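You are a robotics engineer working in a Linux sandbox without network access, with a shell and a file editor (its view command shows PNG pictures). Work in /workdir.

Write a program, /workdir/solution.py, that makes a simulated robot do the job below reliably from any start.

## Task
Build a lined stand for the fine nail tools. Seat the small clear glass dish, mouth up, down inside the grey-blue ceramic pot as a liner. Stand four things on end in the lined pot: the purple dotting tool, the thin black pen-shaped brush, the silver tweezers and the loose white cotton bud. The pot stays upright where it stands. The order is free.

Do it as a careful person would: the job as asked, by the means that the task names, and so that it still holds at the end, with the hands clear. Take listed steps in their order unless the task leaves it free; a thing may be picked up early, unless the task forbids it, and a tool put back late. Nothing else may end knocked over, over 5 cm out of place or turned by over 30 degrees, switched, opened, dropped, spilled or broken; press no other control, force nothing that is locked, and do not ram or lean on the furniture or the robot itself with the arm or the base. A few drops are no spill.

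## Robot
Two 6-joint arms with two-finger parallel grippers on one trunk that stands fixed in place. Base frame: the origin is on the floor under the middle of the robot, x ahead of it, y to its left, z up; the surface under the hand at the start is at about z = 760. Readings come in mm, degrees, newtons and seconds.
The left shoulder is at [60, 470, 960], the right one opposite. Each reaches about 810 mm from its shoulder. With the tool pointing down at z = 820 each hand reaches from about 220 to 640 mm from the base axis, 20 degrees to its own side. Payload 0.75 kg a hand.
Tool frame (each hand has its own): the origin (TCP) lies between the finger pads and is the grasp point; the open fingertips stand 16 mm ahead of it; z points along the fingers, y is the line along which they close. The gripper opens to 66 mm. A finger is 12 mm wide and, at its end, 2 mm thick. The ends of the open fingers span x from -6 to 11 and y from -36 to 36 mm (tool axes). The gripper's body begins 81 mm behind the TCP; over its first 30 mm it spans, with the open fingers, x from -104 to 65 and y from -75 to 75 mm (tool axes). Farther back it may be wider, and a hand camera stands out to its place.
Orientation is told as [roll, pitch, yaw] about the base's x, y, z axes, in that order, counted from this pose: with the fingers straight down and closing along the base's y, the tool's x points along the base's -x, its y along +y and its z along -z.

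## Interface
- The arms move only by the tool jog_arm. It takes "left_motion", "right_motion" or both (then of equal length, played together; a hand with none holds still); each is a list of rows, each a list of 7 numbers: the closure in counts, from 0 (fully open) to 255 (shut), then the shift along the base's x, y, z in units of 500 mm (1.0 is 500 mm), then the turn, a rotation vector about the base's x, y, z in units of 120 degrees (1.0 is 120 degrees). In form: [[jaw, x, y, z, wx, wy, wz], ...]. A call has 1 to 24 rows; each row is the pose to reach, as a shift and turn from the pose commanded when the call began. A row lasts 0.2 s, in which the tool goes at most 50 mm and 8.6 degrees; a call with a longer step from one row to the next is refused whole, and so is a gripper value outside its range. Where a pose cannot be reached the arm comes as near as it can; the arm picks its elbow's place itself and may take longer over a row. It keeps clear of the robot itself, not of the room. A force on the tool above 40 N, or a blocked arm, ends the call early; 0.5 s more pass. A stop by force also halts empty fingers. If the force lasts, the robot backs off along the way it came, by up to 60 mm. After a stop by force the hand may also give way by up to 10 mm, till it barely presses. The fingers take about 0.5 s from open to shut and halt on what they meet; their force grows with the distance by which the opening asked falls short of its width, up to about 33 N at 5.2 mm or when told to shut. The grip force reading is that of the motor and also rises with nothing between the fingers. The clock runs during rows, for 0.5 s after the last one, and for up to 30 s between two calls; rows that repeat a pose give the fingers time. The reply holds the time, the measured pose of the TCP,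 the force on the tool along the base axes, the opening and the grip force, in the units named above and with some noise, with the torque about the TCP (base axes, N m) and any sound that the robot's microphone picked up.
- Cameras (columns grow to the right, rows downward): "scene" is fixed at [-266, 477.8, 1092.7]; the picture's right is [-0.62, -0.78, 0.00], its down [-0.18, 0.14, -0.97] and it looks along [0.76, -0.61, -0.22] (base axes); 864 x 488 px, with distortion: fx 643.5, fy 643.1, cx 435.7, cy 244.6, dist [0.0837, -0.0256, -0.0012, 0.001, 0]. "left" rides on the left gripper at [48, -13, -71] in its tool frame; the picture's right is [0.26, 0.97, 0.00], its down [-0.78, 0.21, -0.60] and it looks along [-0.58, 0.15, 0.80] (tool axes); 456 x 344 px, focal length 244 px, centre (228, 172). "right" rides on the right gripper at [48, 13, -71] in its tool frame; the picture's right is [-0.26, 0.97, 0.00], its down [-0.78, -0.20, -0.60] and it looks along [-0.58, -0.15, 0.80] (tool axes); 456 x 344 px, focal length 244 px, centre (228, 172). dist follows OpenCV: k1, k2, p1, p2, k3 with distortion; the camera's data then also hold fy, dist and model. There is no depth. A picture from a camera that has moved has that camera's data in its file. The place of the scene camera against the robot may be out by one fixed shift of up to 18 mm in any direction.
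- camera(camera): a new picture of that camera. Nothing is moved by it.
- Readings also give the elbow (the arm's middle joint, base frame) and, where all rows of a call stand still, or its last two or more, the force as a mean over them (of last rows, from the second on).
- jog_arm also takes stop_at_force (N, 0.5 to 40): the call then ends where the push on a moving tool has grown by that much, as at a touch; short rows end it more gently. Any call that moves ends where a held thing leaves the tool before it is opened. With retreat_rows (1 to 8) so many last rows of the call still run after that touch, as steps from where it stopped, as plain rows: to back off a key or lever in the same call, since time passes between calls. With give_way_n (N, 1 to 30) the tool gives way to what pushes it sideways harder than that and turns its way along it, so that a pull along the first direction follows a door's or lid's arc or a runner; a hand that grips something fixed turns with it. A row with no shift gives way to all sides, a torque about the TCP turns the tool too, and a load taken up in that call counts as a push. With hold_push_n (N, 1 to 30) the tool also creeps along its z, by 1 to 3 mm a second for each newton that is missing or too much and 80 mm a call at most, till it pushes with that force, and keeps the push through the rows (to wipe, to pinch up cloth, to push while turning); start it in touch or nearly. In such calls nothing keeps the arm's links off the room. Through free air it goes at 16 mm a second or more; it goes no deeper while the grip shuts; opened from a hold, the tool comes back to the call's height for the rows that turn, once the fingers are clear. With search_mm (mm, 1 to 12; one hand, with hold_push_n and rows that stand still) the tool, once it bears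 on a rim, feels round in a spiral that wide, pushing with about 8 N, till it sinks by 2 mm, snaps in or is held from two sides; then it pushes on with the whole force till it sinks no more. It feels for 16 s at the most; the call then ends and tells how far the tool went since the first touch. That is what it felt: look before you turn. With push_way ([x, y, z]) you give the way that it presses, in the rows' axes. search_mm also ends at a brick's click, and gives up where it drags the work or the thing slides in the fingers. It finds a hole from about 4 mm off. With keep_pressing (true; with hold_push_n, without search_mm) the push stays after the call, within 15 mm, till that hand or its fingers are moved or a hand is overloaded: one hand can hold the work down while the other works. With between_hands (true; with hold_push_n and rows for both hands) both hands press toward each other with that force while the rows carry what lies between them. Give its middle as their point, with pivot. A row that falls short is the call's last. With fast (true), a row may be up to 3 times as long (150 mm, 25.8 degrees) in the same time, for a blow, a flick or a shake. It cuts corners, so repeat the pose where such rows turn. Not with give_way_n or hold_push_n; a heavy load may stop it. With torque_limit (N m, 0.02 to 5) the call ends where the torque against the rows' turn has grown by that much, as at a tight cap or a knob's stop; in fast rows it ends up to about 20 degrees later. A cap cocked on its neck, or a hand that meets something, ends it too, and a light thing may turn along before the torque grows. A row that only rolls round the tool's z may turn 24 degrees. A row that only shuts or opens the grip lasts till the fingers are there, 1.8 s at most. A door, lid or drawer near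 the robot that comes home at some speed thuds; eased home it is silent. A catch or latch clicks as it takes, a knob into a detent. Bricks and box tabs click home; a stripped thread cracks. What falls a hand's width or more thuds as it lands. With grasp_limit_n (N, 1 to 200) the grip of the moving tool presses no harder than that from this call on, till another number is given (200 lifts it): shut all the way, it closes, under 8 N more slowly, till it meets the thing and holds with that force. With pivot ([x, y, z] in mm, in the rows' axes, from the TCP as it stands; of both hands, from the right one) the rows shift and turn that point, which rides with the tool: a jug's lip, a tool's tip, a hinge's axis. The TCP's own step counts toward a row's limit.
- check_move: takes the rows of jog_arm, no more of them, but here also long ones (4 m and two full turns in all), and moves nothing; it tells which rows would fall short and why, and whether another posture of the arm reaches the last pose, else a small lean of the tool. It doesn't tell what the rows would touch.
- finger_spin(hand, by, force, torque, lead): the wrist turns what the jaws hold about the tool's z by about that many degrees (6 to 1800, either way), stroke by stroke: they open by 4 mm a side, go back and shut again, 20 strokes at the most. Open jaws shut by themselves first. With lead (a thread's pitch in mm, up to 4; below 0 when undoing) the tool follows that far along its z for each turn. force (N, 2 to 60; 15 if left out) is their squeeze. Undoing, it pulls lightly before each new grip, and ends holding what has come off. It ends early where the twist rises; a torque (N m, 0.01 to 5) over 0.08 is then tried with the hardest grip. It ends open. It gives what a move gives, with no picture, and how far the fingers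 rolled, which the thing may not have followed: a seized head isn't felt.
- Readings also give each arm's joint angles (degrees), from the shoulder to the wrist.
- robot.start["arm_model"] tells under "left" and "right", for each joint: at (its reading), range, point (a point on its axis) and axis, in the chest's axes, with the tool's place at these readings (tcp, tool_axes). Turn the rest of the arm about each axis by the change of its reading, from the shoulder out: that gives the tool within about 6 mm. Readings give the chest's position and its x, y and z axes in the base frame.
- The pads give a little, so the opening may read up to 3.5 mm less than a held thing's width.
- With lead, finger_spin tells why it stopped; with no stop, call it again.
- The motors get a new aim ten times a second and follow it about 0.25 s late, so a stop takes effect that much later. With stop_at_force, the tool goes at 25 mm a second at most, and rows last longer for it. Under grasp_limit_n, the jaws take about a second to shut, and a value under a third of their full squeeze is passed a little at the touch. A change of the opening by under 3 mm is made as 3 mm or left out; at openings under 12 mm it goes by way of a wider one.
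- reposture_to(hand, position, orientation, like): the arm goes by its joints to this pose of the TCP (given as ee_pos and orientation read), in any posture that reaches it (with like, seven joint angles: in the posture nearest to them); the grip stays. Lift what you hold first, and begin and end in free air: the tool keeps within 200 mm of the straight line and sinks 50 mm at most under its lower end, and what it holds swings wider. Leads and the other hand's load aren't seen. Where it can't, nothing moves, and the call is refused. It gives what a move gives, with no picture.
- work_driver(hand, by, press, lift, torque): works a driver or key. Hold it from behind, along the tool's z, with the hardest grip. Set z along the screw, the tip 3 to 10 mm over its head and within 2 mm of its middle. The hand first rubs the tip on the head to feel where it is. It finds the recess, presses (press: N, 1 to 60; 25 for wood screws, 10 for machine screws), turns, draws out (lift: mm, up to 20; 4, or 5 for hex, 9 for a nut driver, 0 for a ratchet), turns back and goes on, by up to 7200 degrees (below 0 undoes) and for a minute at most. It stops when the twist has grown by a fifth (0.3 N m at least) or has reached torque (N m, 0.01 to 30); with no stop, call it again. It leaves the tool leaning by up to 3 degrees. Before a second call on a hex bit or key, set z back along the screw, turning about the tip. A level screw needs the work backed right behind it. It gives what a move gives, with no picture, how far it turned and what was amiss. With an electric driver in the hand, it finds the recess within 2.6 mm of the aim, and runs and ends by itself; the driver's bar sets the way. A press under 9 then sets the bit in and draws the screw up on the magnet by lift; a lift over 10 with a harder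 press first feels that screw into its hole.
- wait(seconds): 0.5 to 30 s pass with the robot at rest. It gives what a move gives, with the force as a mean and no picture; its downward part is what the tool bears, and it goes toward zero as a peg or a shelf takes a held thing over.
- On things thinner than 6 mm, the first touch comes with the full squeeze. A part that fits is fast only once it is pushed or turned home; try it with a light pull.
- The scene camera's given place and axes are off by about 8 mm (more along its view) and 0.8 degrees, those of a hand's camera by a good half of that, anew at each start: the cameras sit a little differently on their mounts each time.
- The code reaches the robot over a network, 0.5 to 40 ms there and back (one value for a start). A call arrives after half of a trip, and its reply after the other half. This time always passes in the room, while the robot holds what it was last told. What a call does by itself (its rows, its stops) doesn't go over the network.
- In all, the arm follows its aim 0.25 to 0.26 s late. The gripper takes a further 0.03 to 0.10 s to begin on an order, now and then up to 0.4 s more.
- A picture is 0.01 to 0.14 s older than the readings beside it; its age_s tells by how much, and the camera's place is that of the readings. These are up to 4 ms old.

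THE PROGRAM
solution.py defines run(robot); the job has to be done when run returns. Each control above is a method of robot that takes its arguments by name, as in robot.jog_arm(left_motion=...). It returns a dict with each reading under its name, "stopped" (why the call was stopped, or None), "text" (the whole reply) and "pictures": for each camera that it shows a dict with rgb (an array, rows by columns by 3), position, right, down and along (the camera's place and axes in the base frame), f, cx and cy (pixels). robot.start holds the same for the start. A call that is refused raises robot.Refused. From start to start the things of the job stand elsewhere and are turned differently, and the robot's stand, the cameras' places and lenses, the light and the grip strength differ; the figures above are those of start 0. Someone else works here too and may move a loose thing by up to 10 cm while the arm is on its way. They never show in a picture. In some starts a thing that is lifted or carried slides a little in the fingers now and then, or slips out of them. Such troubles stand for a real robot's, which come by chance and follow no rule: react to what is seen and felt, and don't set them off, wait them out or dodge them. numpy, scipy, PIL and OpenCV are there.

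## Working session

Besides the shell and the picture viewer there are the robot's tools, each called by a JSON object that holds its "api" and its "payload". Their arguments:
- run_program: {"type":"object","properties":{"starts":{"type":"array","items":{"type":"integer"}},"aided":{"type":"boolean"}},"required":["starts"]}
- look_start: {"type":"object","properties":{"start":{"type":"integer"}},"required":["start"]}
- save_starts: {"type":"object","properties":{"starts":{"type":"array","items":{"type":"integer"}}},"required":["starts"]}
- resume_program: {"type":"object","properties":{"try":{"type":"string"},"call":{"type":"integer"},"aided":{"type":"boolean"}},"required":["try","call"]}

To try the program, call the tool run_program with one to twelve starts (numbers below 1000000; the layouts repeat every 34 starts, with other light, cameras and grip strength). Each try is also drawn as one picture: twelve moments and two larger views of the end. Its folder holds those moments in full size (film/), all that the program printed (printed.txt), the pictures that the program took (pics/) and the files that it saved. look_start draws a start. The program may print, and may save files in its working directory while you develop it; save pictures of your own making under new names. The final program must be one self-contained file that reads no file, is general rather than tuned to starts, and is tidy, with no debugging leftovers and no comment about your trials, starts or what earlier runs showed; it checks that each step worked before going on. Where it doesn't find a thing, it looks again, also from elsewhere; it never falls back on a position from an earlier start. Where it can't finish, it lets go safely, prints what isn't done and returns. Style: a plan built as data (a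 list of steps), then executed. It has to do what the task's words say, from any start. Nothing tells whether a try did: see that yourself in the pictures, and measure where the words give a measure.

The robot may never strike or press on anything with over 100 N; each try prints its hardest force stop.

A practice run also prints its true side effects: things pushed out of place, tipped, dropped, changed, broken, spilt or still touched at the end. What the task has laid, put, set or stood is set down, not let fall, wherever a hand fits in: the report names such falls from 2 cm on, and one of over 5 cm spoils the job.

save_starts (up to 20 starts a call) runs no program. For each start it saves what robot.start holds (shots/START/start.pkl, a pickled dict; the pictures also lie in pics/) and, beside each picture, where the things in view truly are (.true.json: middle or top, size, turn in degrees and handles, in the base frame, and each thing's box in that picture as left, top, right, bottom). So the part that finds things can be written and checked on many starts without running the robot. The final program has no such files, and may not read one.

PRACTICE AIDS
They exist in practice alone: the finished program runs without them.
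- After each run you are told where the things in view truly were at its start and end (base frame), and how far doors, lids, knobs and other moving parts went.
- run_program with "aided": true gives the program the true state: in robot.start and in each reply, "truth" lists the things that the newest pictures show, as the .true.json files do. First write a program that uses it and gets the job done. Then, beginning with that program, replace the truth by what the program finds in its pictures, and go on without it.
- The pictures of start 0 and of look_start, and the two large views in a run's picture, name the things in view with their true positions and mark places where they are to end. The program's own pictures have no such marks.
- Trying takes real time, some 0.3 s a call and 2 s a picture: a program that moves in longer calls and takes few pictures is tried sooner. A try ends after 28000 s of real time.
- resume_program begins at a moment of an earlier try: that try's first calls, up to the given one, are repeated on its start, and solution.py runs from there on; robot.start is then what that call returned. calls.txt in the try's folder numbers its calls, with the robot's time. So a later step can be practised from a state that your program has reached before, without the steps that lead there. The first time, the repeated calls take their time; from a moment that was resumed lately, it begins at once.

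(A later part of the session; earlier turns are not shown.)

```bash
cd /workdir; mkdir -p src; cat > src/a_geometry.py <<'E'
import itertools

import cv2
import numpy as np
from scipy import ndimage
from scipy.optimize import least_squares, minimize
from scipy.spatial.transform import Rotation

# ------------------------------------------------------------------------------------------
# Dimensions (mm and degrees).  The "hand frame" has the tool's axes and its origin in the
# middle of the fingertips' ends.
# ------------------------------------------------------------------------------------------
TABLE = 760.0
MAT = TABLE + 1.0
TRAVEL_HEIGHT = TABLE + 150.0      # all that stands on the work strip is lower
FULL_OPENING = 66.0
TIP_WIDTH = 12.0
TIP_IN_TOOL = np.array([2.5, 0.0, 16.0])
DOWN = np.diag([-1.0, 1.0, -1.0])  # tool axes at orientation [0, 0, 0]
UP = np.array([0.0, 0.0, 1.0])
# Sections of a finger: distance behind the tip, from x, to x, inner y, outer y.
FINGER = np.array([[0, -6, 6, 0, 2], [55, -33, 22, 3, 28], [66, -33, 22, 3, 29],
                   [97, -26, 16, 3, 29]], float)
# Boxes round the rest of the hand: x, y and z ranges.
HAND_BOXES = [((-32, 24), (-76, 76), (-128, -96)), ((-108, -55), (-24, 24), (-150, -104)),
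              ((36, 64), (-26, 26), (-102, -73)), ((-45, 40), (-45, 45), (-235, -128))]


class Trouble(Exception):
    """A step did not work; the text says why."""


def unit(v):
    return np.asarray(v, float) / np.linalg.norm(v)


def turn(vector):
    """The rotation matrix of a rotation vector in degrees."""
    return cv2.Rodrigues(np.radians(np.asarray(vector, float)))[0]


def turn_vector(matrix):
    return Rotation.from_matrix(matrix).as_rotvec(degrees=True)


def about_x(angle):
    return turn([angle, 0, 0])


def about_y(angle):
    return turn([0, angle, 0])


def about_z(angle):
    return turn([0, 0, angle])


def heading(angle):
    return np.array([np.cos(np.radians(angle)), np.sin(np.radians(angle)), 0.0])


def bearing(vector):
    return np.degrees(np.arctan2(vector[1], vector[0]))


def at_height(point, z):
    return np.array([point[0], point[1], z], float)


def hand_axes(yaw, pitch=0.0, roll=0.0):
    """Fingers down, camera on the side opposite to `yaw`; a positive pitch lifts the camera."""
    return about_z(yaw) @ DOWN @ about_x(roll) @ about_y(pitch)


def finger_points(opening, sign, step=6.0):
    """Points on the outline of one finger, in the hand frame."""
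    back = np.r_[np.arange(0, FINGER[-1, 0], step), FINGER[:, 0]]
    x0, x1, inner, outer = (np.interp(back, FINGER[:, 0], FINGER[:, k]) for k in range(1, 5))
    return np.vstack([np.c_[x0 + (x1 - x0) * share, sign * (y + opening / 2), -back]
                      for share in np.linspace(0, 1, 5) for y in (inner, outer)])


BODY_POINTS = np.array([point for box in HAND_BOXES for point in
                        itertools.product(*(np.linspace(*span, 4) for span in box))])


def hand_points(opening):
    return np.vstack([finger_points(opening, 1), finger_points(opening, -1), BODY_POINTS])


# ------------------------------------------------------------------------------------------
# An arm's kinematics
# ------------------------------------------------------------------------------------------
class Chain:
    """A six-joint arm as its motors read it, and the correction that gives its true pose.

    The correction holds joint offsets (6), the base's shift (3) and turn (3), and the
    camera's shift (3) and turn (3) on its mount.
    """
    SPREAD = np.r_[1.5, 1.2, 1.2, 3, 2.5, 3, 8, 8, 6, [0.3] * 3, [5] * 3, [0.5] * 3]
    LINK_TO_TOOL = np.array([[0.0, 0, 1], [0, 1, 0], [-1, 0, 0]])

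    def __init__(self, model, chest):
        _, shoulder, _, elbow, _, wrist, _ = np.array(model["point"])
        self.side = np.sign(model["axis"][0][2])
        self.shoulder = shoulder + chest
        self.upper = np.linalg.norm(elbow - shoulder)
        self.fore = np.linalg.norm(wrist - elbow)
        self.hand = np.linalg.norm(model["tcp"] - wrist)
        slope = np.degrees(np.arcsin((elbow - shoulder)[2] / self.upper))
        lean = (90 - slope) * np.sign((elbow - shoulder)[:2] @ (wrist - shoulder)[:2])
        self.kink = lean - model["at"][1]
        self.limits = np.delete(model["range"], 2, 0)
        self.correction = np.zeros(len(self.SPREAD))
        self.mount = None            # the camera's place and axes in the tool frame
        self.tip_in_camera = None

    def forward(self, q):
        waist = about_z(self.side * q[0])
        fore = waist @ about_y(q[1] + q[2] - 90)
        axes = (fore @ about_x(self.side * q[3]) @ about_y(q[4]) @ about_x(self.side * q[5])
                @ self.LINK_TO_TOOL)
        upper = waist @ about_y(q[1] + self.kink - 90)
        return (self.shoulder + upper[:, 0] * self.upper + fore[:, 0] * self.fore
                + axes[:, 2] * self.hand), axes

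    def inverse(self, position, axes):
        """Joint angles for a tool pose; the arm is left stretched where it is too short."""
        wrist = position - axes[:, 2] * self.hand - self.shoulder
        span = np.linalg.norm(wrist)
        bend = [np.degrees(np.arccos(np.clip((a * a + span * span - b * b) / (2 * a * span), -1, 1)))
                for a, b in ((self.upper, self.fore), (self.fore, self.upper))]
        shoulder = 90 - self.kink - np.degrees(np.arcsin(wrist[2] / span)) - bend[0]
        elbow = sum(bend) + self.kink
        rest = ((about_z(bearing(wrist)) @ about_y(shoulder + elbow - 90)).T @ axes
                @ self.LINK_TO_TOOL.T)
        roll, pitch, spin = np.degrees([np.arctan2(rest[1, 0], -rest[2, 0]),
                                        np.arccos(np.clip(rest[0, 0], -1, 1)),
                                        np.arctan2(rest[0, 1], rest[0, 2])])
        return np.array([self.side * bearing(wrist), shoulder, elbow, self.side * roll, pitch,
                         self.side * spin])

    def true_tool(self, q, correction):
        position, axes = self.forward(q + correction[:6])
        base = turn(correction[9:12])
        return self.shoulder + correction[6:9] + base @ (position - self.shoulder), base @ axes

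    def true_mount(self, correction):
        return self.mount[0] + correction[12:15], turn(correction[15:18]) @ self.mount[1]

    def camera(self, q, correction=None):
        correction = self.correction if correction is None else correction
        position, axes = self.true_tool(q, correction)
        place, view_axes = self.true_mount(correction)
        return position + axes @ place, axes @ view_axes

    def tip_offset(self):
        if self.tip_in_camera is None:
            return TIP_IN_TOOL
        place, view_axes = self.true_mount(self.correction)
        return place + view_axes @ self.tip_in_camera

    def pose(self, q):
        """The true hand frame at these joint readings."""
        position, axes = self.true_tool(q, self.correction)
        return position + axes @ self.tip_offset(), axes

    def solve(self, tip, axes):
        """The joint readings at which the hand frame truly has this pose."""
        base = turn(self.correction[9:12])
        position = tip - axes @ self.tip_offset() - self.correction[6:9] - self.shoulder
        return self.inverse(self.shoulder + base.T @ position, base.T @ axes) - self.correction[:6]

    def ease(self, q):
        """How many degrees a posture keeps from limits, a stretched arm and a straight wrist."""
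        return min((q - self.limits[:, 0]).min() - 4, (self.limits[:, 1] - q).min() - 4,
                   q[2] - self.kink - 14, q[4] - 16)


E
cat > src/b_arm.py <<'E'
# ------------------------------------------------------------------------------------------
# Pictures
# ------------------------------------------------------------------------------------------
class View:
    """A hand camera's picture, placed by the arm's latest correction."""

    def __init__(self, chain, picture, opening):
        self.chain, self.rgb, self.opening = chain, np.asarray(picture["rgb"]), opening
        self.focal = picture["f"]
        self.centre = np.array([picture["cx"], picture["cy"]]) - 0.5
        axes = np.c_[picture["right"], picture["down"], picture["along"]] @ chain.mount[1].T
        self.q = chain.inverse(picture["position"] - axes @ chain.mount[0], axes)
        self.place()

    def place(self):
        self.origin, self.axes = self.chain.camera(self.q)
        self.free = np.ones(self.rgb.shape[:2], np.uint8)
        if self.chain.tip_in_camera is not None:
            self.hide_hand(*self.chain.pose(self.q), self.opening)

    def hide(self, points, margin=3):
        """Marks the pixels that the convex hull of these points covers as not free."""
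        points = points[(points - self.origin) @ self.axes[:, 2] > 8]
        if len(points) > 2:
            hull = cv2.convexHull(np.round(self.project(points)).astype(np.int32))
            cv2.fillConvexPoly(self.free, hull, 0)
            cv2.polylines(self.free, [hull], True, 0, 2 * margin)

    def hide_hand(self, tip, axes, opening):
        for sign in (1, -1):
            points = finger_points(opening, sign)
            for part in (points[points[:, 2] >= -FINGER[1, 0]], points[points[:, 2] <= -FINGER[1, 0]]):
                self.hide(tip + part @ axes.T)

    def project(self, points):
        local = (points - self.origin) @ self.axes
        return self.centre + self.focal * local[..., :2] / np.maximum(local[..., 2:], 1.0)

    def rays(self, pixels):
        flat = (np.asarray(pixels, float) - self.centre) / self.focal
        return np.concatenate([flat, np.ones_like(flat[..., :1])], -1)

    def sample(self, image, points, interpolation=cv2.INTER_LINEAR):
        """The image's values at a two-dimensional array of points in the room."""
        pixels = self.project(points).astype(np.float32)
        return cv2.remap(image, pixels[..., 0], pixels[..., 1], interpolation,
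                         borderMode=cv2.BORDER_REPLICATE)

    def shows(self, points):
        pixels = self.project(points).astype(np.float32)
        return cv2.remap(self.free, pixels[..., 0], pixels[..., 1], cv2.INTER_NEAREST) > 0


# ------------------------------------------------------------------------------------------
# Moving an arm
# ------------------------------------------------------------------------------------------
class Arm:
    """Moves one arm in terms of its true hand frame, allowing for sag and friction."""
    PLAY = np.array([0.2, 1.5, 0.7, 0.6, 0.3, 0.4])   # lost motion of a joint that turns back
    STILL = np.array([0.05, 0.05, 0.06, 0.2, 0.15, 0.4])

    def __init__(self, robot, name):
        self.robot, self.name, self.reply = robot, name, robot.start
        self.chain = Chain(robot.start["arm_model"][name], robot.start["chest position"])
        self.jaw = 0.0
        self.load = np.zeros((0, 3))     # points of what is held, in the hand frame
        self.forget_command()

    def forget_command(self):
        self.command = self.q
        self.way = np.zeros(6)

    def read_pose(self):
        angles = self.reply[self.name + "_orientation"]
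        return (np.array(self.reply[self.name + "_ee_pos"]),
                Rotation.from_euler("xyz", angles, degrees=True).as_matrix() @ DOWN)

    @property
    def q(self):
        return self.chain.inverse(*self.read_pose())

    @property
    def pose(self):
        return self.chain.pose(self.q)

    @property
    def opening(self):
        return self.reply[self.name + "_grip_width"]

    def look(self):
        picture = self.robot.camera(camera=self.name)["pictures"][self.name]
        if self.chain.mount is None:
            position, axes = self.read_pose()
            view_axes = np.c_[picture["right"], picture["down"], picture["along"]]
            self.chain.mount = (axes.T @ (picture["position"] - position),
                                Rotation.from_matrix(axes.T @ view_axes).as_matrix())
        return View(self.chain, picture, self.opening)

    def send(self, commands, **options):
        """Plays joint commands as rows of jog_arm; returns why it was stopped, if it was."""
        poses = [self.chain.forward(self.command)]
        steps = []
        for start, end in zip([self.command] + commands, commands):
            goal = self.chain.forward(end)
            count = int(max(np.linalg.norm(goal[0] - poses[-1][0]) / 46,
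                            np.linalg.norm(turn_vector(goal[1] @ poses[-1][1].T)) / 8.0)) + 1
            for k in range(1, count + 1):
                steps.append(start + (end - start) * k / count)
                poses.append(self.chain.forward(steps[-1]))
        for first in range(0, len(steps), 20):
            position, axes = poses[first]
            rows = [[float(v) for v in (self.jaw, *((p - position) / 500), *(turn_vector(a @ axes.T) / 120))]
                    for p, a in poses[first + 1:first + 21]]
            self.reply = self.robot.jog_arm(**{self.name + "_motion": rows}, **options)
            self.command = steps[first + len(rows) - 1]
            if self.reply["stopped"]:
                self.forget_command()
                return self.reply["stopped"]
        return None

    def follow(self, path, **options):
        """Goes through these joint readings, leading each joint by its present lag."""
        previous = self.q
        lead = self.command - previous
        commands = []
        for q in path:
            moving = np.abs(q - previous) > self.STILL
            way = np.where(moving, np.sign(q - previous), self.way)
            lead = lead + (way - self.way) * self.PLAY / 2
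            previous = np.where(moving, q, previous)
            self.way = way
            commands.append(previous + lead)
        return self.send(commands + commands[-1:], **options)

    def straight(self, start, tip, axes, step):
        """Joint readings along a straight line from a pose."""
        swing = turn_vector(axes @ start[1].T)
        count = int(max(np.linalg.norm(tip - start[0]) / step, np.linalg.norm(swing) / 5)) + 1
        return [self.chain.solve(start[0] + (tip - start[0]) * k / count, turn(swing * k / count) @ start[1])
                for k in range(1, count + 1)]

    def slide(self, tip, axes=None, step=15.0, within=None, **options):
        """Moves in a straight line, and then trims until the tip is `within` so many mm."""
        axes = self.pose[1] if axes is None else axes
        stopped = self.follow(self.straight(self.pose, tip, axes, step), **options)
        goal = self.chain.solve(tip, axes)
        for _ in range(8 if within else 0):
            if stopped or np.linalg.norm(self.pose[0] - tip) < within:
                break
            stopped = self.follow([goal], **options)
        return stopped

    def lowest(self, q):
        tip, axes = self.chain.pose(q)
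        return tip[2] + (np.vstack([hand_points(self.opening), self.load]) @ axes[2]).min()

    def raised(self, q):
        """The posture lifted at the shoulder, if need be, until all is at travel height."""
        q = q.copy()
        while self.lowest(q) < TRAVEL_HEIGHT:
            q[1] -= 0.5
        return q

    def way_up(self, q):
        """Postures straight up from this one, to travel height or as far as the arm reaches."""
        tip, axes = self.chain.pose(q)
        rise = max(TRAVEL_HEIGHT - self.lowest(q), 0.0)
        path = self.straight((tip, axes), tip + rise * UP, axes, 25.0)
        return [q] + list(itertools.takewhile(lambda p: self.chain.ease(p) > -6, path))

    def travel(self, tip, axes):
        """Goes up, over everything and down to a pose in free air."""
        goal = self.chain.solve(np.asarray(tip, float), axes)
        if self.chain.ease(goal) < -4:
            raise Trouble(f"the {self.name} hand cannot reach {np.round(tip)}")
        up, down = self.way_up(self.q), self.way_up(goal)[::-1]
        change = down[0] - up[-1]
        count = int(max(np.abs(change[:3]).max() / 4, np.linalg.norm(change[3:]) / 7)) + 1
        over = [self.raised(up[-1] + change * k / count) for k in range(count + 1)]
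        stopped = self.follow(up[1:] + over + down)
        if stopped:
            raise Trouble(f"the {self.name} arm was stopped on its way: {stopped}")

    def park(self):
        self.travel(self.chain.shoulder + [240, self.chain.side * 60, 60], DOWN)

    def grip(self, opening, **options):
        self.jaw = float(np.clip(255 * (1 - opening / FULL_OPENING), 0, 255))
        self.send([self.command] * 2, **options)


E
cat > src/c_calib.py <<'E'
# ------------------------------------------------------------------------------------------
# Calibration: where the cameras and the fingertips truly are
# ------------------------------------------------------------------------------------------
def plane_grid(low, high, z, step=1.0):
    x, y = np.meshgrid(np.arange(low[0], high[0], step), np.arange(low[1], high[1], step))
    return np.dstack([x, y, np.full_like(x, z)]).astype(np.float32)


def find_fingertips(views):
    """The hand frame's origin in the camera's frame, from the open fingers' outline."""
    view, chain = views[0], views[0].chain
    greys = [cv2.cvtColor(v.rgb, cv2.COLOR_RGB2GRAY).astype(np.float32) for v in views]
    grey = np.percentile([g / np.percentile(g, 80) for g in greys], 70, axis=0).astype(np.float32)
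    zoom = 4
    grey = cv2.resize(grey, None, fx=zoom, fy=zoom, interpolation=cv2.INTER_CUBIC)
    _, labels = cv2.connectedComponents((grey < 0.55).astype(np.uint8))
    place, axes = chain.mount
    corners = [np.array([TIP_WIDTH / 2, sign * view.opening / 2, 0]) for sign in (-1, 1)]

    def pixel(point):
        local = axes.T @ (point + TIP_IN_TOOL - place)
        return view.centre + view.focal * local[:2] / local[2]

    seen = []
    for corner in corners:
        sign = np.sign(corner[1])
        inside = pixel(corner + [0, sign * 6, -25])
        rows, columns = np.nonzero(labels == labels[int(inside[1] * zoom), int(inside[0] * zoom)])
        outline = (np.c_[columns, rows] + 0.5) / zoom - 0.5
        outline = outline[np.linalg.norm(outline - pixel(corner), axis=1) < 40]
        outward = unit(pixel(corner + [1, -sign, 0]) - pixel(corner))
        seen.append(view.rays(outline[np.argmax(outline @ outward)]))
    depths = np.linalg.lstsq(np.c_[-seen[0], seen[1]], axes.T @ (corners[1] - corners[0]), rcond=None)[0]
    tip = (seen[0] * depths[0] + seen[1] * depths[1]) / 2 - axes.T @ [TIP_WIDTH / 2, 0, 0]
    if np.linalg.norm(place + axes @ tip - TIP_IN_TOOL) > 16:
        raise Trouble("the fingertips are not where the camera should show them")
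    return tip


def flat_matches(views):
    """Pixels that pairs of pictures show of the same flat pattern on the table."""
    grid = plane_grid((250, -400), (900, 500), MAT)
    sift = cv2.SIFT_create(1500, contrastThreshold=0.02)
    features = []
    for view in views:
        top = view.sample(cv2.cvtColor(view.rgb, cv2.COLOR_RGB2GRAY), grid, cv2.INTER_CUBIC)
        usable = view.shows(grid) & (np.linalg.norm(grid - view.origin, axis=2) < 650)
        keys, descriptors = sift.detectAndCompute(top, cv2.erode(usable.astype(np.uint8), np.ones((7, 7))))
        features.append((np.array([key.pt for key in keys]).reshape(-1, 2) + grid[0, 0, :2], descriptors))
    pairs = []
    for (i, (a, a_looks)), (j, (b, b_looks)) in itertools.combinations(enumerate(features), 2):
        if min(len(a), len(b)) < 12:
            continue
        near = (np.linalg.norm(a[:, None] - b[None], axis=2) < 110).astype(np.uint8)
        found = [m[0] for m in cv2.BFMatcher().knnMatch(a_looks, b_looks, k=2, mask=near)
                 if len(m) == 2 and m[0].distance < 0.75 * m[1].distance]
        if len(found) < 12:
            continue
        a, b = a[[m.queryIdx for m in found]], b[[m.trainIdx for m in found]]
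        warp, agree = cv2.findHomography(a, b, cv2.RANSAC, 1.3)
        if warp is not None and agree.sum() >= 12:
            chosen = np.flatnonzero(agree)[::int(agree.sum()) // 60 + 1]
            pairs.append((i, j, *(views[k].rays(views[k].project(np.c_[p[chosen], np.full(len(chosen), MAT)]))
                                  for k, p in ((i, a), (j, b)))))
    return pairs


def fit_corrections(chains, views, pairs):
    """Corrects both arms so that all pictures agree on the table; returns the misfit in pixels."""
    first, second = (np.concatenate([np.full(len(pair[2]), pair[k]) for pair in pairs]) for k in (0, 1))
    rays = [np.vstack([pair[k] for pair in pairs]) for k in (2, 3)]
    spread = np.tile(Chain.SPREAD, len(chains))

    def misfit(x):
        corrections = dict(zip(chains, x.reshape(len(chains), -1)))
        origins, axes = map(np.array, zip(*(v.chain.camera(v.q, corrections[v.chain]) for v in views)))
        spots, depths = [], []
        for index, local in zip((first, second), rays):
            direction = np.einsum("nij,nj->ni", axes[index], local)
            depths.append((MAT - origins[index, 2]) / direction[:, 2])
            spots.append(origins[index, :2] + direction[:, :2] * depths[-1][:, None])
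        return ((spots[0] - spots[1]) * (2 * views[0].focal / sum(depths))[:, None]).ravel()

    x = np.concatenate([chain.correction for chain in chains])
    for scale in (20, 10, 5, 3, 2, 1, 0.7, 0.7, 0.7):
        error = misfit(x)
        slopes = np.array([(misfit(x + 1e-3 * e) - error) / 1e-3 for e in np.eye(len(x))])
        weight = 0.3 / (1 + (error / scale) ** 2) ** 2
        x = x - np.linalg.solve(slopes * weight @ slopes.T + np.diag(spread ** -2.0),
                                slopes * weight @ error + x / spread ** 2)
    for chain, correction in zip(chains, x.reshape(len(chains), -1)):
        chain.correction = correction
    for view in views:
        view.place()
    return np.median(np.abs(misfit(x)))


E
cat > dev/rec.py <<'E'


# ---- practice only: records every call for offline replay
class _Recorder:
    def __init__(self, robot):
        self._r, self.start, self.Refused, self.calls = robot, robot.start, robot.Refused, []
    def __getattr__(self, name):
        def call(**kw):
            reply = getattr(self._r, name)(**kw)
            keep = {k: v for k, v in reply.items() if k not in ('pictures',)}
            keep['pictures'] = {c: dict(p) for c, p in reply['pictures'].items()} if name == 'camera' else {}
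            self.calls.append((name, kw, keep))
            return reply
        return call
_run = run
def run(robot):
    import pickle, sys, traceback, io, contextlib
    rec = _Recorder(robot)
    out = io.StringIO()
    try:
        with contextlib.redirect_stdout(out):
            _run(rec)
    except Exception:
        out.write(traceback.format_exc())
        print('CRASH', traceback.format_exc()[-400:])
    finally:
        start = {k: v for k, v in robot.start.items() if k != 'pictures'}
        start['pictures'] = {c: dict(p) for c, p in robot.start['pictures'].items()}
        pickle.dump((start, rec.calls, globals().get('DBG')), open('rec.pkl', 'wb'))
        open('log.txt', 'w').write(out.getvalue())
        print('\n'.join(l for l in out.getvalue().splitlines() if not l.startswith('#'))[-700:])
E
cat > dev/t1.py <<'E'
SURVEY = [(270, 200, 990, 0, 5, 0), (260, 60, 980, 0, 5, 0), (370, 130, 980, 0, 10, 0), (390, 40, 920, 10, -12, 0),
          (460, 170, 950, 60, -5, 0), (490, 130, 930, 125, -10, 0), (470, 120, 930, -10, -35, 0),
          (480, 60, 930, 75, -40, 0), (400, 260, 930, -30, 0, 25)]
DBG={}
def run(robot):
    arms=[Arm(robot,n) for n in ('left','right')]
    views=[]
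    for arm in arms: arm.grip(66); arm.look()
    arms[1].park()
    for arm in arms:
        s=arm.chain.side; own=[]
        for x,y,z,yaw,pitch,roll in SURVEY:
            arm.travel((x,-s*y,z),hand_axes(s*yaw,pitch,s*roll)); arm.send([arm.command])
            own.append(arm.look()); print('#',arm.name,np.round(arm.q))
        arm.park()
        arm.chain.tip_in_camera=find_fingertips(own)
        for v in own: v.place()
        views+=own
    pairs=flat_matches(views)
    print(len(pairs),fit_corrections([a.chain for a in arms],views,pairs))
    DBG['chains']=[(a.chain.correction,a.chain.mount,a.chain.tip_in_camera) for a in arms]
    rng=np.random.default_rng(0)
    a=arms[0]; R=hand_axes(90,15)
    a.travel((340,330,850),R)
    DBG['moves']=M=[]
    for k in range(10):
        tgt=np.array([340,330,830.])+rng.normal(0,1,3)*[8,8,10]
        goal=a.chain.solve(tgt,R); e=[]
        for it in range(4):
            q0=a.q
            a.slide(tgt,R) if it==0 else a.follow([goal])
            e.append(np.round(a.pose[0]-tgt,1)); M.append((q0,goal,a.command,a.q,a.reply['left_ft_force'],a.reply['left_wrist_torque']))
        print('#',*e)
    # the other hand looks at this one
    for opening,yaw in ((0,20),(0,110)):
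        a.travel((340,120,930),hand_axes(yaw)); a.grip(opening)
        b=arms[1]; b.travel((330,-30,915),hand_axes(75,-60)); b.look(); 
E
cat src/a_geometry.py src/b_arm.py src/c_calib.py dev/t1.py dev/rec.py > solution.py
python3 - <<'E'
import pickle
exec(open('/workdir/solution.py').read())
st=pickle.load(open('/workdir/shots/0/start.pkl','rb'))
for n in ('left','right'):
    c=Chain(st['arm_model'][n],st['chest position']);s=c.side
    print(c.kink,c.upper,c.fore,c.hand,c.shoulder)
    for x,y,z,yaw,pitch,roll in SURVEY:
        q=c.solve(np.array([x,-s*y,z]),hand_axes(s*yaw,pitch,s*roll));print(np.round(q),round(c.ease(q)))
print(np.round(c.solve(np.array([330,-30,915]),hand_axes(75,-60))))
E
```

```text
11.231450749596231 305.82035576462204 300.0022333250204 199.71452125471495 [ 60.  470.1 959.8]
[ 49.   0. 100.   4.  83.  49.] 39
[62. 22. 72.  4. 88. 61.] 34
[44. 27. 65.  7. 95. 44.] 27
[56. 33. 65. -9. 73. 48.] 33
[ 36.  27.  70.   2.  78. -24.] 39
[ 35.  43.  47.  10.  91. -90.] 21
[ 52.  26.  82. -36.  59.  78.] 40
[ 36.  28.  82.  36.  43. -60.] 27
[ 37.  28.  76. -10.  99.  67.] 23
11.225193025018305 305.83842139273474 300.02528226801155 199.81373826641652 [  60.  -469.9  959.8]
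[ 49.   0. 100.   4.  83.  49.] 39
[62. 22. 72.  4. 88. 61.] 34
[44. 27. 65.  7. 95. 44.] 27
[56. 33. 65. -9. 73. 48.] 33
[ 36.  27.  70.   2.  78. -24.] 39
[ 35.  43.  47.  10.  91. -90.] 21
[ 52.  26.  82. -36.  59.  78.] 40
[ 36.  28.  82.  36.  43. -60.] 27
[ 37.  28.  76. -10.  99.  67.] 23
[  50.   14.  121.  118.   25. -134.]
```

```bash
cd /workdir && ls && ls src dev runs && cat src/a_geometry.py
```

```text
dev
pics
runs
shots
solution.py
src
start0
dev:
ba.py
ba_004_start3.pkl
ba_004_start6.pkl
ba_004_start7.pkl
base.py
bot2.py
c1.png
c2.png
c_br.png
c_bud.png
c_dish.png
c_dot.png
c_pot.png
c_tw.png
crops.py
fitq.py
kin.py
m0.png
m1.png
mont.py
pnp0.py
rec.py
t1.py
tab.py
v.png
v0.png
v1.png
v2.png

runs:
003_start26
004_start0
004_start3
004_start6
004_start7

src:
a_geometry.py
b_arm.py
c_calib.py
import itertools

import cv2
import numpy as np
from scipy import ndimage
from scipy.optimize import least_squares, minimize
from scipy.spatial.transform import Rotation

# ------------------------------------------------------------------------------------------
# Dimensions (mm and degrees).  The "hand frame" has the tool's axes and its origin in the
# middle of the fingertips' ends.
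# ------------------------------------------------------------------------------------------
TABLE = 760.0
MAT = TABLE + 1.0
TRAVEL_HEIGHT = TABLE + 150.0      # all that stands on the work strip is lower
FULL_OPENING = 66.0
TIP_WIDTH = 12.0
TIP_IN_TOOL = np.array([2.5, 0.0, 16.0])
DOWN = np.diag([-1.0, 1.0, -1.0])  # tool axes at orientation [0, 0, 0]
UP = np.array([0.0, 0.0, 1.0])
# Sections of a finger: distance behind the tip, from x, to x, inner y, outer y.
FINGER = np.array([[0, -6, 6, 0, 2], [55, -33, 22, 3, 28], [66, -33, 22, 3, 29],
                   [97, -26, 16, 3, 29]], float)
# Boxes round the rest of the hand: x, y and z ranges.
HAND_BOXES = [((-32, 24), (-76, 76), (-128, -96)), ((-108, -55), (-24, 24), (-150, -104)),
              ((36, 64), (-26, 26), (-102, -73)), ((-45, 40), (-45, 45), (-235, -128))]


class Trouble(Exception):
    """A step did not work; the text says why."""


def unit(v):
    return np.asarray(v, float) / np.linalg.norm(v)


def turn(vector):
    """The rotation matrix of a rotation vector in degrees."""
    return cv2.Rodrigues(np.radians(np.asarray(vector, float)))[0]


def turn_vector(matrix):
    return Rotation.from_matrix(matrix).as_rotvec(degrees=True)


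def about_x(angle):
    return turn([angle, 0, 0])


def about_y(angle):
    return turn([0, angle, 0])


def about_z(angle):
    return turn([0, 0, angle])


def heading(angle):
    return np.array([np.cos(np.radians(angle)), np.sin(np.radians(angle)), 0.0])


def bearing(vector):
    return np.degrees(np.arctan2(vector[1], vector[0]))


def at_height(point, z):
    return np.array([point[0], point[1], z], float)


def hand_axes(yaw, pitch=0.0, roll=0.0):
    """Fingers down, camera on the side opposite to `yaw`; a positive pitch lifts the camera."""
    return about_z(yaw) @ DOWN @ about_x(roll) @ about_y(pitch)


def finger_points(opening, sign, step=6.0):
    """Points on the outline of one finger, in the hand frame."""
    back = np.r_[np.arange(0, FINGER[-1, 0], step), FINGER[:, 0]]
    x0, x1, inner, outer = (np.interp(back, FINGER[:, 0], FINGER[:, k]) for k in range(1, 5))
    return np.vstack([np.c_[x0 + (x1 - x0) * share, sign * (y + opening / 2), -back]
                      for share in np.linspace(0, 1, 5) for y in (inner, outer)])


BODY_POINTS = np.array([point for box in HAND_BOXES for point in
                        itertools.product(*(np.linspace(*span, 4) for span in box))])


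def hand_points(opening):
    return np.vstack([finger_points(opening, 1), finger_points(opening, -1), BODY_POINTS])


# ------------------------------------------------------------------------------------------
# An arm's kinematics
# ------------------------------------------------------------------------------------------
class Chain:
    """A six-joint arm as its motors read it, and the correction that gives its true pose.

    The correction holds joint offsets (6), the base's shift (3) and turn (3), and the
    camera's shift (3) and turn (3) on its mount.
    """
    SPREAD = np.r_[1.5, 1.2, 1.2, 3, 2.5, 3, 8, 8, 6, [0.3] * 3, [5] * 3, [0.5] * 3]
    LINK_TO_TOOL = np.array([[0.0, 0, 1], [0, 1, 0], [-1, 0, 0]])

    def __init__(self, model, chest):
        _, shoulder, _, elbow, _, wrist, _ = np.array(model["point"])
        self.side = np.sign(model["axis"][0][2])
        self.shoulder = shoulder + chest
        self.upper = np.linalg.norm(elbow - shoulder)
        self.fore = np.linalg.norm(wrist - elbow)
        self.hand = np.linalg.norm(model["tcp"] - wrist)
        slope = np.degrees(np.arcsin((elbow - shoulder)[2] / self.upper))
        lean = (90 - slope) * np.sign((elbow - shoulder)[:2] @ (wrist - shoulder)[:2])
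        self.kink = lean - model["at"][1]
        self.limits = np.delete(model["range"], 2, 0)
        self.correction = np.zeros(len(self.SPREAD))
        self.mount = None            # the camera's place and axes in the tool frame
        self.tip_in_camera = None

    def forward(self, q):
        waist = about_z(self.side * q[0])
        fore = waist @ about_y(q[1] + q[2] - 90)
        axes = (fore @ about_x(self.side * q[3]) @ about_y(q[4]) @ about_x(self.side * q[5])
                @ self.LINK_TO_TOOL)
        upper = waist @ about_y(q[1] + self.kink - 90)
        return (self.shoulder + upper[:, 0] * self.upper + fore[:, 0] * self.fore
                + axes[:, 2] * self.hand), axes

    def inverse(self, position, axes):
        """Joint angles for a tool pose; the arm is left stretched where it is too short."""
        wrist = position - axes[:, 2] * self.hand - self.shoulder
        span = np.linalg.norm(wrist)
        bend = [np.degrees(np.arccos(np.clip((a * a + span * span - b * b) / (2 * a * span), -1, 1)))
                for a, b in ((self.upper, self.fore), (self.fore, self.upper))]
        shoulder = 90 - self.kink - np.degrees(np.arcsin(wrist[2] / span)) - bend[0]
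        elbow = sum(bend) + self.kink
        rest = ((about_z(bearing(wrist)) @ about_y(shoulder + elbow - 90)).T @ axes
                @ self.LINK_TO_TOOL.T)
        roll, pitch, spin = np.degrees([np.arctan2(rest[1, 0], -rest[2, 0]),
                                        np.arccos(np.clip(rest[0, 0], -1, 1)),
                                        np.arctan2(rest[0, 1], rest[0, 2])])
        return np.array([self.side * bearing(wrist), shoulder, elbow, self.side * roll, pitch,
                         self.side * spin])

    def true_tool(self, q, correction):
        position, axes = self.forward(q + correction[:6])
        base = turn(correction[9:12])
        return self.shoulder + correction[6:9] + base @ (position - self.shoulder), base @ axes

    def true_mount(self, correction):
        return self.mount[0] + correction[12:15], turn(correction[15:18]) @ self.mount[1]

    def camera(self, q, correction=None):
        correction = self.correction if correction is None else correction
        position, axes = self.true_tool(q, correction)
        place, view_axes = self.true_mount(correction)
        return position + axes @ place, axes @ view_axes

    def tip_offset(self):
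        if self.tip_in_camera is None:
            return TIP_IN_TOOL
        place, view_axes = self.true_mount(self.correction)
        return place + view_axes @ self.tip_in_camera

    def pose(self, q):
        """The true hand frame at these joint readings."""
        position, axes = self.true_tool(q, self.correction)
        return position + axes @ self.tip_offset(), axes

    def solve(self, tip, axes):
        """The joint readings at which the hand frame truly has this pose."""
        base = turn(self.correction[9:12])
        position = tip - axes @ self.tip_offset() - self.correction[6:9] - self.shoulder
        return self.inverse(self.shoulder + base.T @ position, base.T @ axes) - self.correction[:6]

    def ease(self, q):
        """How many degrees a posture keeps from limits, a stretched arm and a straight wrist."""
        return min((q - self.limits[:, 0]).min() - 4, (self.limits[:, 1] - q).min() - 4,
                   q[2] - self.kink - 14, q[4] - 16)
```

```bash
cd /workdir && cat src/b_arm.py src/c_calib.py
```

```text
# ------------------------------------------------------------------------------------------
# Pictures
# ------------------------------------------------------------------------------------------
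class View:
    """A hand camera's picture, placed by the arm's latest correction."""

    def __init__(self, chain, picture, opening):
        self.chain, self.rgb, self.opening = chain, np.asarray(picture["rgb"]), opening
        self.focal = picture["f"]
        self.centre = np.array([picture["cx"], picture["cy"]]) - 0.5
        axes = np.c_[picture["right"], picture["down"], picture["along"]] @ chain.mount[1].T
        self.q = chain.inverse(picture["position"] - axes @ chain.mount[0], axes)
        self.place()

    def place(self):
        self.origin, self.axes = self.chain.camera(self.q)
        self.free = np.ones(self.rgb.shape[:2], np.uint8)
        if self.chain.tip_in_camera is not None:
            self.hide_hand(*self.chain.pose(self.q), self.opening)

    def hide(self, points, margin=3):
        """Marks the pixels that the convex hull of these points covers as not free."""
        points = points[(points - self.origin) @ self.axes[:, 2] > 8]
        if len(points) > 2:
            hull = cv2.convexHull(np.round(self.project(points)).astype(np.int32))
            cv2.fillConvexPoly(self.free, hull, 0)
            cv2.polylines(self.free, [hull], True, 0, 2 * margin)

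    def hide_hand(self, tip, axes, opening):
        for sign in (1, -1):
            points = finger_points(opening, sign)
            for part in (points[points[:, 2] >= -FINGER[1, 0]], points[points[:, 2] <= -FINGER[1, 0]]):
                self.hide(tip + part @ axes.T)

    def project(self, points):
        local = (points - self.origin) @ self.axes
        return self.centre + self.focal * local[..., :2] / np.maximum(local[..., 2:], 1.0)

    def rays(self, pixels):
        flat = (np.asarray(pixels, float) - self.centre) / self.focal
        return np.concatenate([flat, np.ones_like(flat[..., :1])], -1)

    def sample(self, image, points, interpolation=cv2.INTER_LINEAR):
        """The image's values at a two-dimensional array of points in the room."""
        pixels = self.project(points).astype(np.float32)
        return cv2.remap(image, pixels[..., 0], pixels[..., 1], interpolation,
                         borderMode=cv2.BORDER_REPLICATE)

    def shows(self, points):
        pixels = self.project(points).astype(np.float32)
        return cv2.remap(self.free, pixels[..., 0], pixels[..., 1], cv2.INTER_NEAREST) > 0


# ------------------------------------------------------------------------------------------
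# Moving an arm
# ------------------------------------------------------------------------------------------
class Arm:
    """Moves one arm in terms of its true hand frame, allowing for sag and friction."""
    PLAY = np.array([0.2, 1.5, 0.7, 0.6, 0.3, 0.4])   # lost motion of a joint that turns back
    STILL = np.array([0.05, 0.05, 0.06, 0.2, 0.15, 0.4])

    def __init__(self, robot, name):
        self.robot, self.name, self.reply = robot, name, robot.start
        self.chain = Chain(robot.start["arm_model"][name], robot.start["chest position"])
        self.jaw = 0.0
        self.load = np.zeros((0, 3))     # points of what is held, in the hand frame
        self.forget_command()

    def forget_command(self):
        self.command = self.q
        self.way = np.zeros(6)

    def read_pose(self):
        angles = self.reply[self.name + "_orientation"]
        return (np.array(self.reply[self.name + "_ee_pos"]),
                Rotation.from_euler("xyz", angles, degrees=True).as_matrix() @ DOWN)

    @property
    def q(self):
        return self.chain.inverse(*self.read_pose())

    @property
    def pose(self):
        return self.chain.pose(self.q)

    @property
    def opening(self):
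        return self.reply[self.name + "_grip_width"]

    def look(self):
        picture = self.robot.camera(camera=self.name)["pictures"][self.name]
        if self.chain.mount is None:
            position, axes = self.read_pose()
            view_axes = np.c_[picture["right"], picture["down"], picture["along"]]
            self.chain.mount = (axes.T @ (picture["position"] - position),
                                Rotation.from_matrix(axes.T @ view_axes).as_matrix())
        return View(self.chain, picture, self.opening)

    def send(self, commands, **options):
        """Plays joint commands as rows of jog_arm; returns why it was stopped, if it was."""
        poses = [self.chain.forward(self.command)]
        steps = []
        for start, end in zip([self.command] + commands, commands):
            goal = self.chain.forward(end)
            count = int(max(np.linalg.norm(goal[0] - poses[-1][0]) / 46,
                            np.linalg.norm(turn_vector(goal[1] @ poses[-1][1].T)) / 8.0)) + 1
            for k in range(1, count + 1):
                steps.append(start + (end - start) * k / count)
                poses.append(self.chain.forward(steps[-1]))
        for first in range(0, len(steps), 20):
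            position, axes = poses[first]
            rows = [[float(v) for v in (self.jaw, *((p - position) / 500), *(turn_vector(a @ axes.T) / 120))]
                    for p, a in poses[first + 1:first + 21]]
            self.reply = self.robot.jog_arm(**{self.name + "_motion": rows}, **options)
            self.command = steps[first + len(rows) - 1]
            if self.reply["stopped"]:
                self.forget_command()
                return self.reply["stopped"]
        return None

    def follow(self, path, **options):
        """Goes through these joint readings, leading each joint by its present lag."""
        previous = self.q
        lead = self.command - previous
        commands = []
        for q in path:
            moving = np.abs(q - previous) > self.STILL
            way = np.where(moving, np.sign(q - previous), self.way)
            lead = lead + (way - self.way) * self.PLAY / 2
            previous = np.where(moving, q, previous)
            self.way = way
            commands.append(previous + lead)
        return self.send(commands + commands[-1:], **options)

    def straight(self, start, tip, axes, step):
        """Joint readings along a straight line from a pose."""
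        swing = turn_vector(axes @ start[1].T)
        count = int(max(np.linalg.norm(tip - start[0]) / step, np.linalg.norm(swing) / 5)) + 1
        return [self.chain.solve(start[0] + (tip - start[0]) * k / count, turn(swing * k / count) @ start[1])
                for k in range(1, count + 1)]

    def slide(self, tip, axes=None, step=15.0, within=None, **options):
        """Moves in a straight line, and then trims until the tip is `within` so many mm."""
        axes = self.pose[1] if axes is None else axes
        stopped = self.follow(self.straight(self.pose, tip, axes, step), **options)
        goal = self.chain.solve(tip, axes)
        for _ in range(8 if within else 0):
            if stopped or np.linalg.norm(self.pose[0] - tip) < within:
                break
            stopped = self.follow([goal], **options)
        return stopped

    def lowest(self, q):
        tip, axes = self.chain.pose(q)
        return tip[2] + (np.vstack([hand_points(self.opening), self.load]) @ axes[2]).min()

    def raised(self, q):
        """The posture lifted at the shoulder, if need be, until all is at travel height."""
        q = q.copy()
        while self.lowest(q) < TRAVEL_HEIGHT:
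            q[1] -= 0.5
        return q

    def way_up(self, q):
        """Postures straight up from this one, to travel height or as far as the arm reaches."""
        tip, axes = self.chain.pose(q)
        rise = max(TRAVEL_HEIGHT - self.lowest(q), 0.0)
        path = self.straight((tip, axes), tip + rise * UP, axes, 25.0)
        return [q] + list(itertools.takewhile(lambda p: self.chain.ease(p) > -6, path))

    def travel(self, tip, axes):
        """Goes up, over everything and down to a pose in free air."""
        goal = self.chain.solve(np.asarray(tip, float), axes)
        if self.chain.ease(goal) < -4:
            raise Trouble(f"the {self.name} hand cannot reach {np.round(tip)}")
        up, down = self.way_up(self.q), self.way_up(goal)[::-1]
        change = down[0] - up[-1]
        count = int(max(np.abs(change[:3]).max() / 4, np.linalg.norm(change[3:]) / 7)) + 1
        over = [self.raised(up[-1] + change * k / count) for k in range(count + 1)]
        stopped = self.follow(up[1:] + over + down)
        if stopped:
            raise Trouble(f"the {self.name} arm was stopped on its way: {stopped}")

    def park(self):
        self.travel(self.chain.shoulder + [240, self.chain.side * 60, 60], DOWN)

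    def grip(self, opening, **options):
        self.jaw = float(np.clip(255 * (1 - opening / FULL_OPENING), 0, 255))
        self.send([self.command] * 2, **options)


# ------------------------------------------------------------------------------------------
# Calibration: where the cameras and the fingertips truly are
# ------------------------------------------------------------------------------------------
def plane_grid(low, high, z, step=1.0):
    x, y = np.meshgrid(np.arange(low[0], high[0], step), np.arange(low[1], high[1], step))
    return np.dstack([x, y, np.full_like(x, z)]).astype(np.float32)


def find_fingertips(views):
    """The hand frame's origin in the camera's frame, from the open fingers' outline."""
    view, chain = views[0], views[0].chain
    greys = [cv2.cvtColor(v.rgb, cv2.COLOR_RGB2GRAY).astype(np.float32) for v in views]
    grey = np.percentile([g / np.percentile(g, 80) for g in greys], 70, axis=0).astype(np.float32)
    zoom = 4
    grey = cv2.resize(grey, None, fx=zoom, fy=zoom, interpolation=cv2.INTER_CUBIC)
    _, labels = cv2.connectedComponents((grey < 0.55).astype(np.uint8))
    place, axes = chain.mount
    corners = [np.array([TIP_WIDTH / 2, sign * view.opening / 2, 0]) for sign in (-1, 1)]

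    def pixel(point):
        local = axes.T @ (point + TIP_IN_TOOL - place)
        return view.centre + view.focal * local[:2] / local[2]

    seen = []
    for corner in corners:
        sign = np.sign(corner[1])
        inside = pixel(corner + [0, sign * 6, -25])
        rows, columns = np.nonzero(labels == labels[int(inside[1] * zoom), int(inside[0] * zoom)])
        outline = (np.c_[columns, rows] + 0.5) / zoom - 0.5
        outline = outline[np.linalg.norm(outline - pixel(corner), axis=1) < 40]
        outward = unit(pixel(corner + [1, -sign, 0]) - pixel(corner))
        seen.append(view.rays(outline[np.argmax(outline @ outward)]))
    depths = np.linalg.lstsq(np.c_[-seen[0], seen[1]], axes.T @ (corners[1] - corners[0]), rcond=None)[0]
    tip = (seen[0] * depths[0] + seen[1] * depths[1]) / 2 - axes.T @ [TIP_WIDTH / 2, 0, 0]
    if np.linalg.norm(place + axes @ tip - TIP_IN_TOOL) > 16:
        raise Trouble("the fingertips are not where the camera should show them")
    return tip


def flat_matches(views):
    """Pixels that pairs of pictures show of the same flat pattern on the table."""
    grid = plane_grid((250, -400), (900, 500), MAT)
    sift = cv2.SIFT_create(1500, contrastThreshold=0.02)
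    features = []
    for view in views:
        top = view.sample(cv2.cvtColor(view.rgb, cv2.COLOR_RGB2GRAY), grid, cv2.INTER_CUBIC)
        usable = view.shows(grid) & (np.linalg.norm(grid - view.origin, axis=2) < 650)
        keys, descriptors = sift.detectAndCompute(top, cv2.erode(usable.astype(np.uint8), np.ones((7, 7))))
        features.append((np.array([key.pt for key in keys]).reshape(-1, 2) + grid[0, 0, :2], descriptors))
    pairs = []
    for (i, (a, a_looks)), (j, (b, b_looks)) in itertools.combinations(enumerate(features), 2):
        if min(len(a), len(b)) < 12:
            continue
        near = (np.linalg.norm(a[:, None] - b[None], axis=2) < 110).astype(np.uint8)
        found = [m[0] for m in cv2.BFMatcher().knnMatch(a_looks, b_looks, k=2, mask=near)
                 if len(m) == 2 and m[0].distance < 0.75 * m[1].distance]
        if len(found) < 12:
            continue
        a, b = a[[m.queryIdx for m in found]], b[[m.trainIdx for m in found]]
        warp, agree = cv2.findHomography(a, b, cv2.RANSAC, 1.3)
        if warp is not None and agree.sum() >= 12:
            chosen = np.flatnonzero(agree)[::int(agree.sum()) // 60 + 1]
            pairs.append((i, j, *(views[k].rays(views[k].project(np.c_[p[chosen], np.full(len(chosen), MAT)]))
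                                  for k, p in ((i, a), (j, b)))))
    return pairs


def fit_corrections(chains, views, pairs):
    """Corrects both arms so that all pictures agree on the table; returns the misfit in pixels."""
    first, second = (np.concatenate([np.full(len(pair[2]), pair[k]) for pair in pairs]) for k in (0, 1))
    rays = [np.vstack([pair[k] for pair in pairs]) for k in (2, 3)]
    spread = np.tile(Chain.SPREAD, len(chains))

    def misfit(x):
        corrections = dict(zip(chains, x.reshape(len(chains), -1)))
        origins, axes = map(np.array, zip(*(v.chain.camera(v.q, corrections[v.chain]) for v in views)))
        spots, depths = [], []
        for index, local in zip((first, second), rays):
            direction = np.einsum("nij,nj->ni", axes[index], local)
            depths.append((MAT - origins[index, 2]) / direction[:, 2])
            spots.append(origins[index, :2] + direction[:, :2] * depths[-1][:, None])
        return ((spots[0] - spots[1]) * (2 * views[0].focal / sum(depths))[:, None]).ravel()

    x = np.concatenate([chain.correction for chain in chains])
    for scale in (20, 10, 5, 3, 2, 1, 0.7, 0.7, 0.7):
        error = misfit(x)
        slopes = np.array([(misfit(x + 1e-3 * e) - error) / 1e-3 for e in np.eye(len(x))])
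        weight = 0.3 / (1 + (error / scale) ** 2) ** 2
        x = x - np.linalg.solve(slopes * weight @ slopes.T + np.diag(spread ** -2.0),
                                slopes * weight @ error + x / spread ** 2)
    for chain, correction in zip(chains, x.reshape(len(chains), -1)):
        chain.correction = correction
    for view in views:
        view.place()
    return np.median(np.abs(misfit(x)))
```

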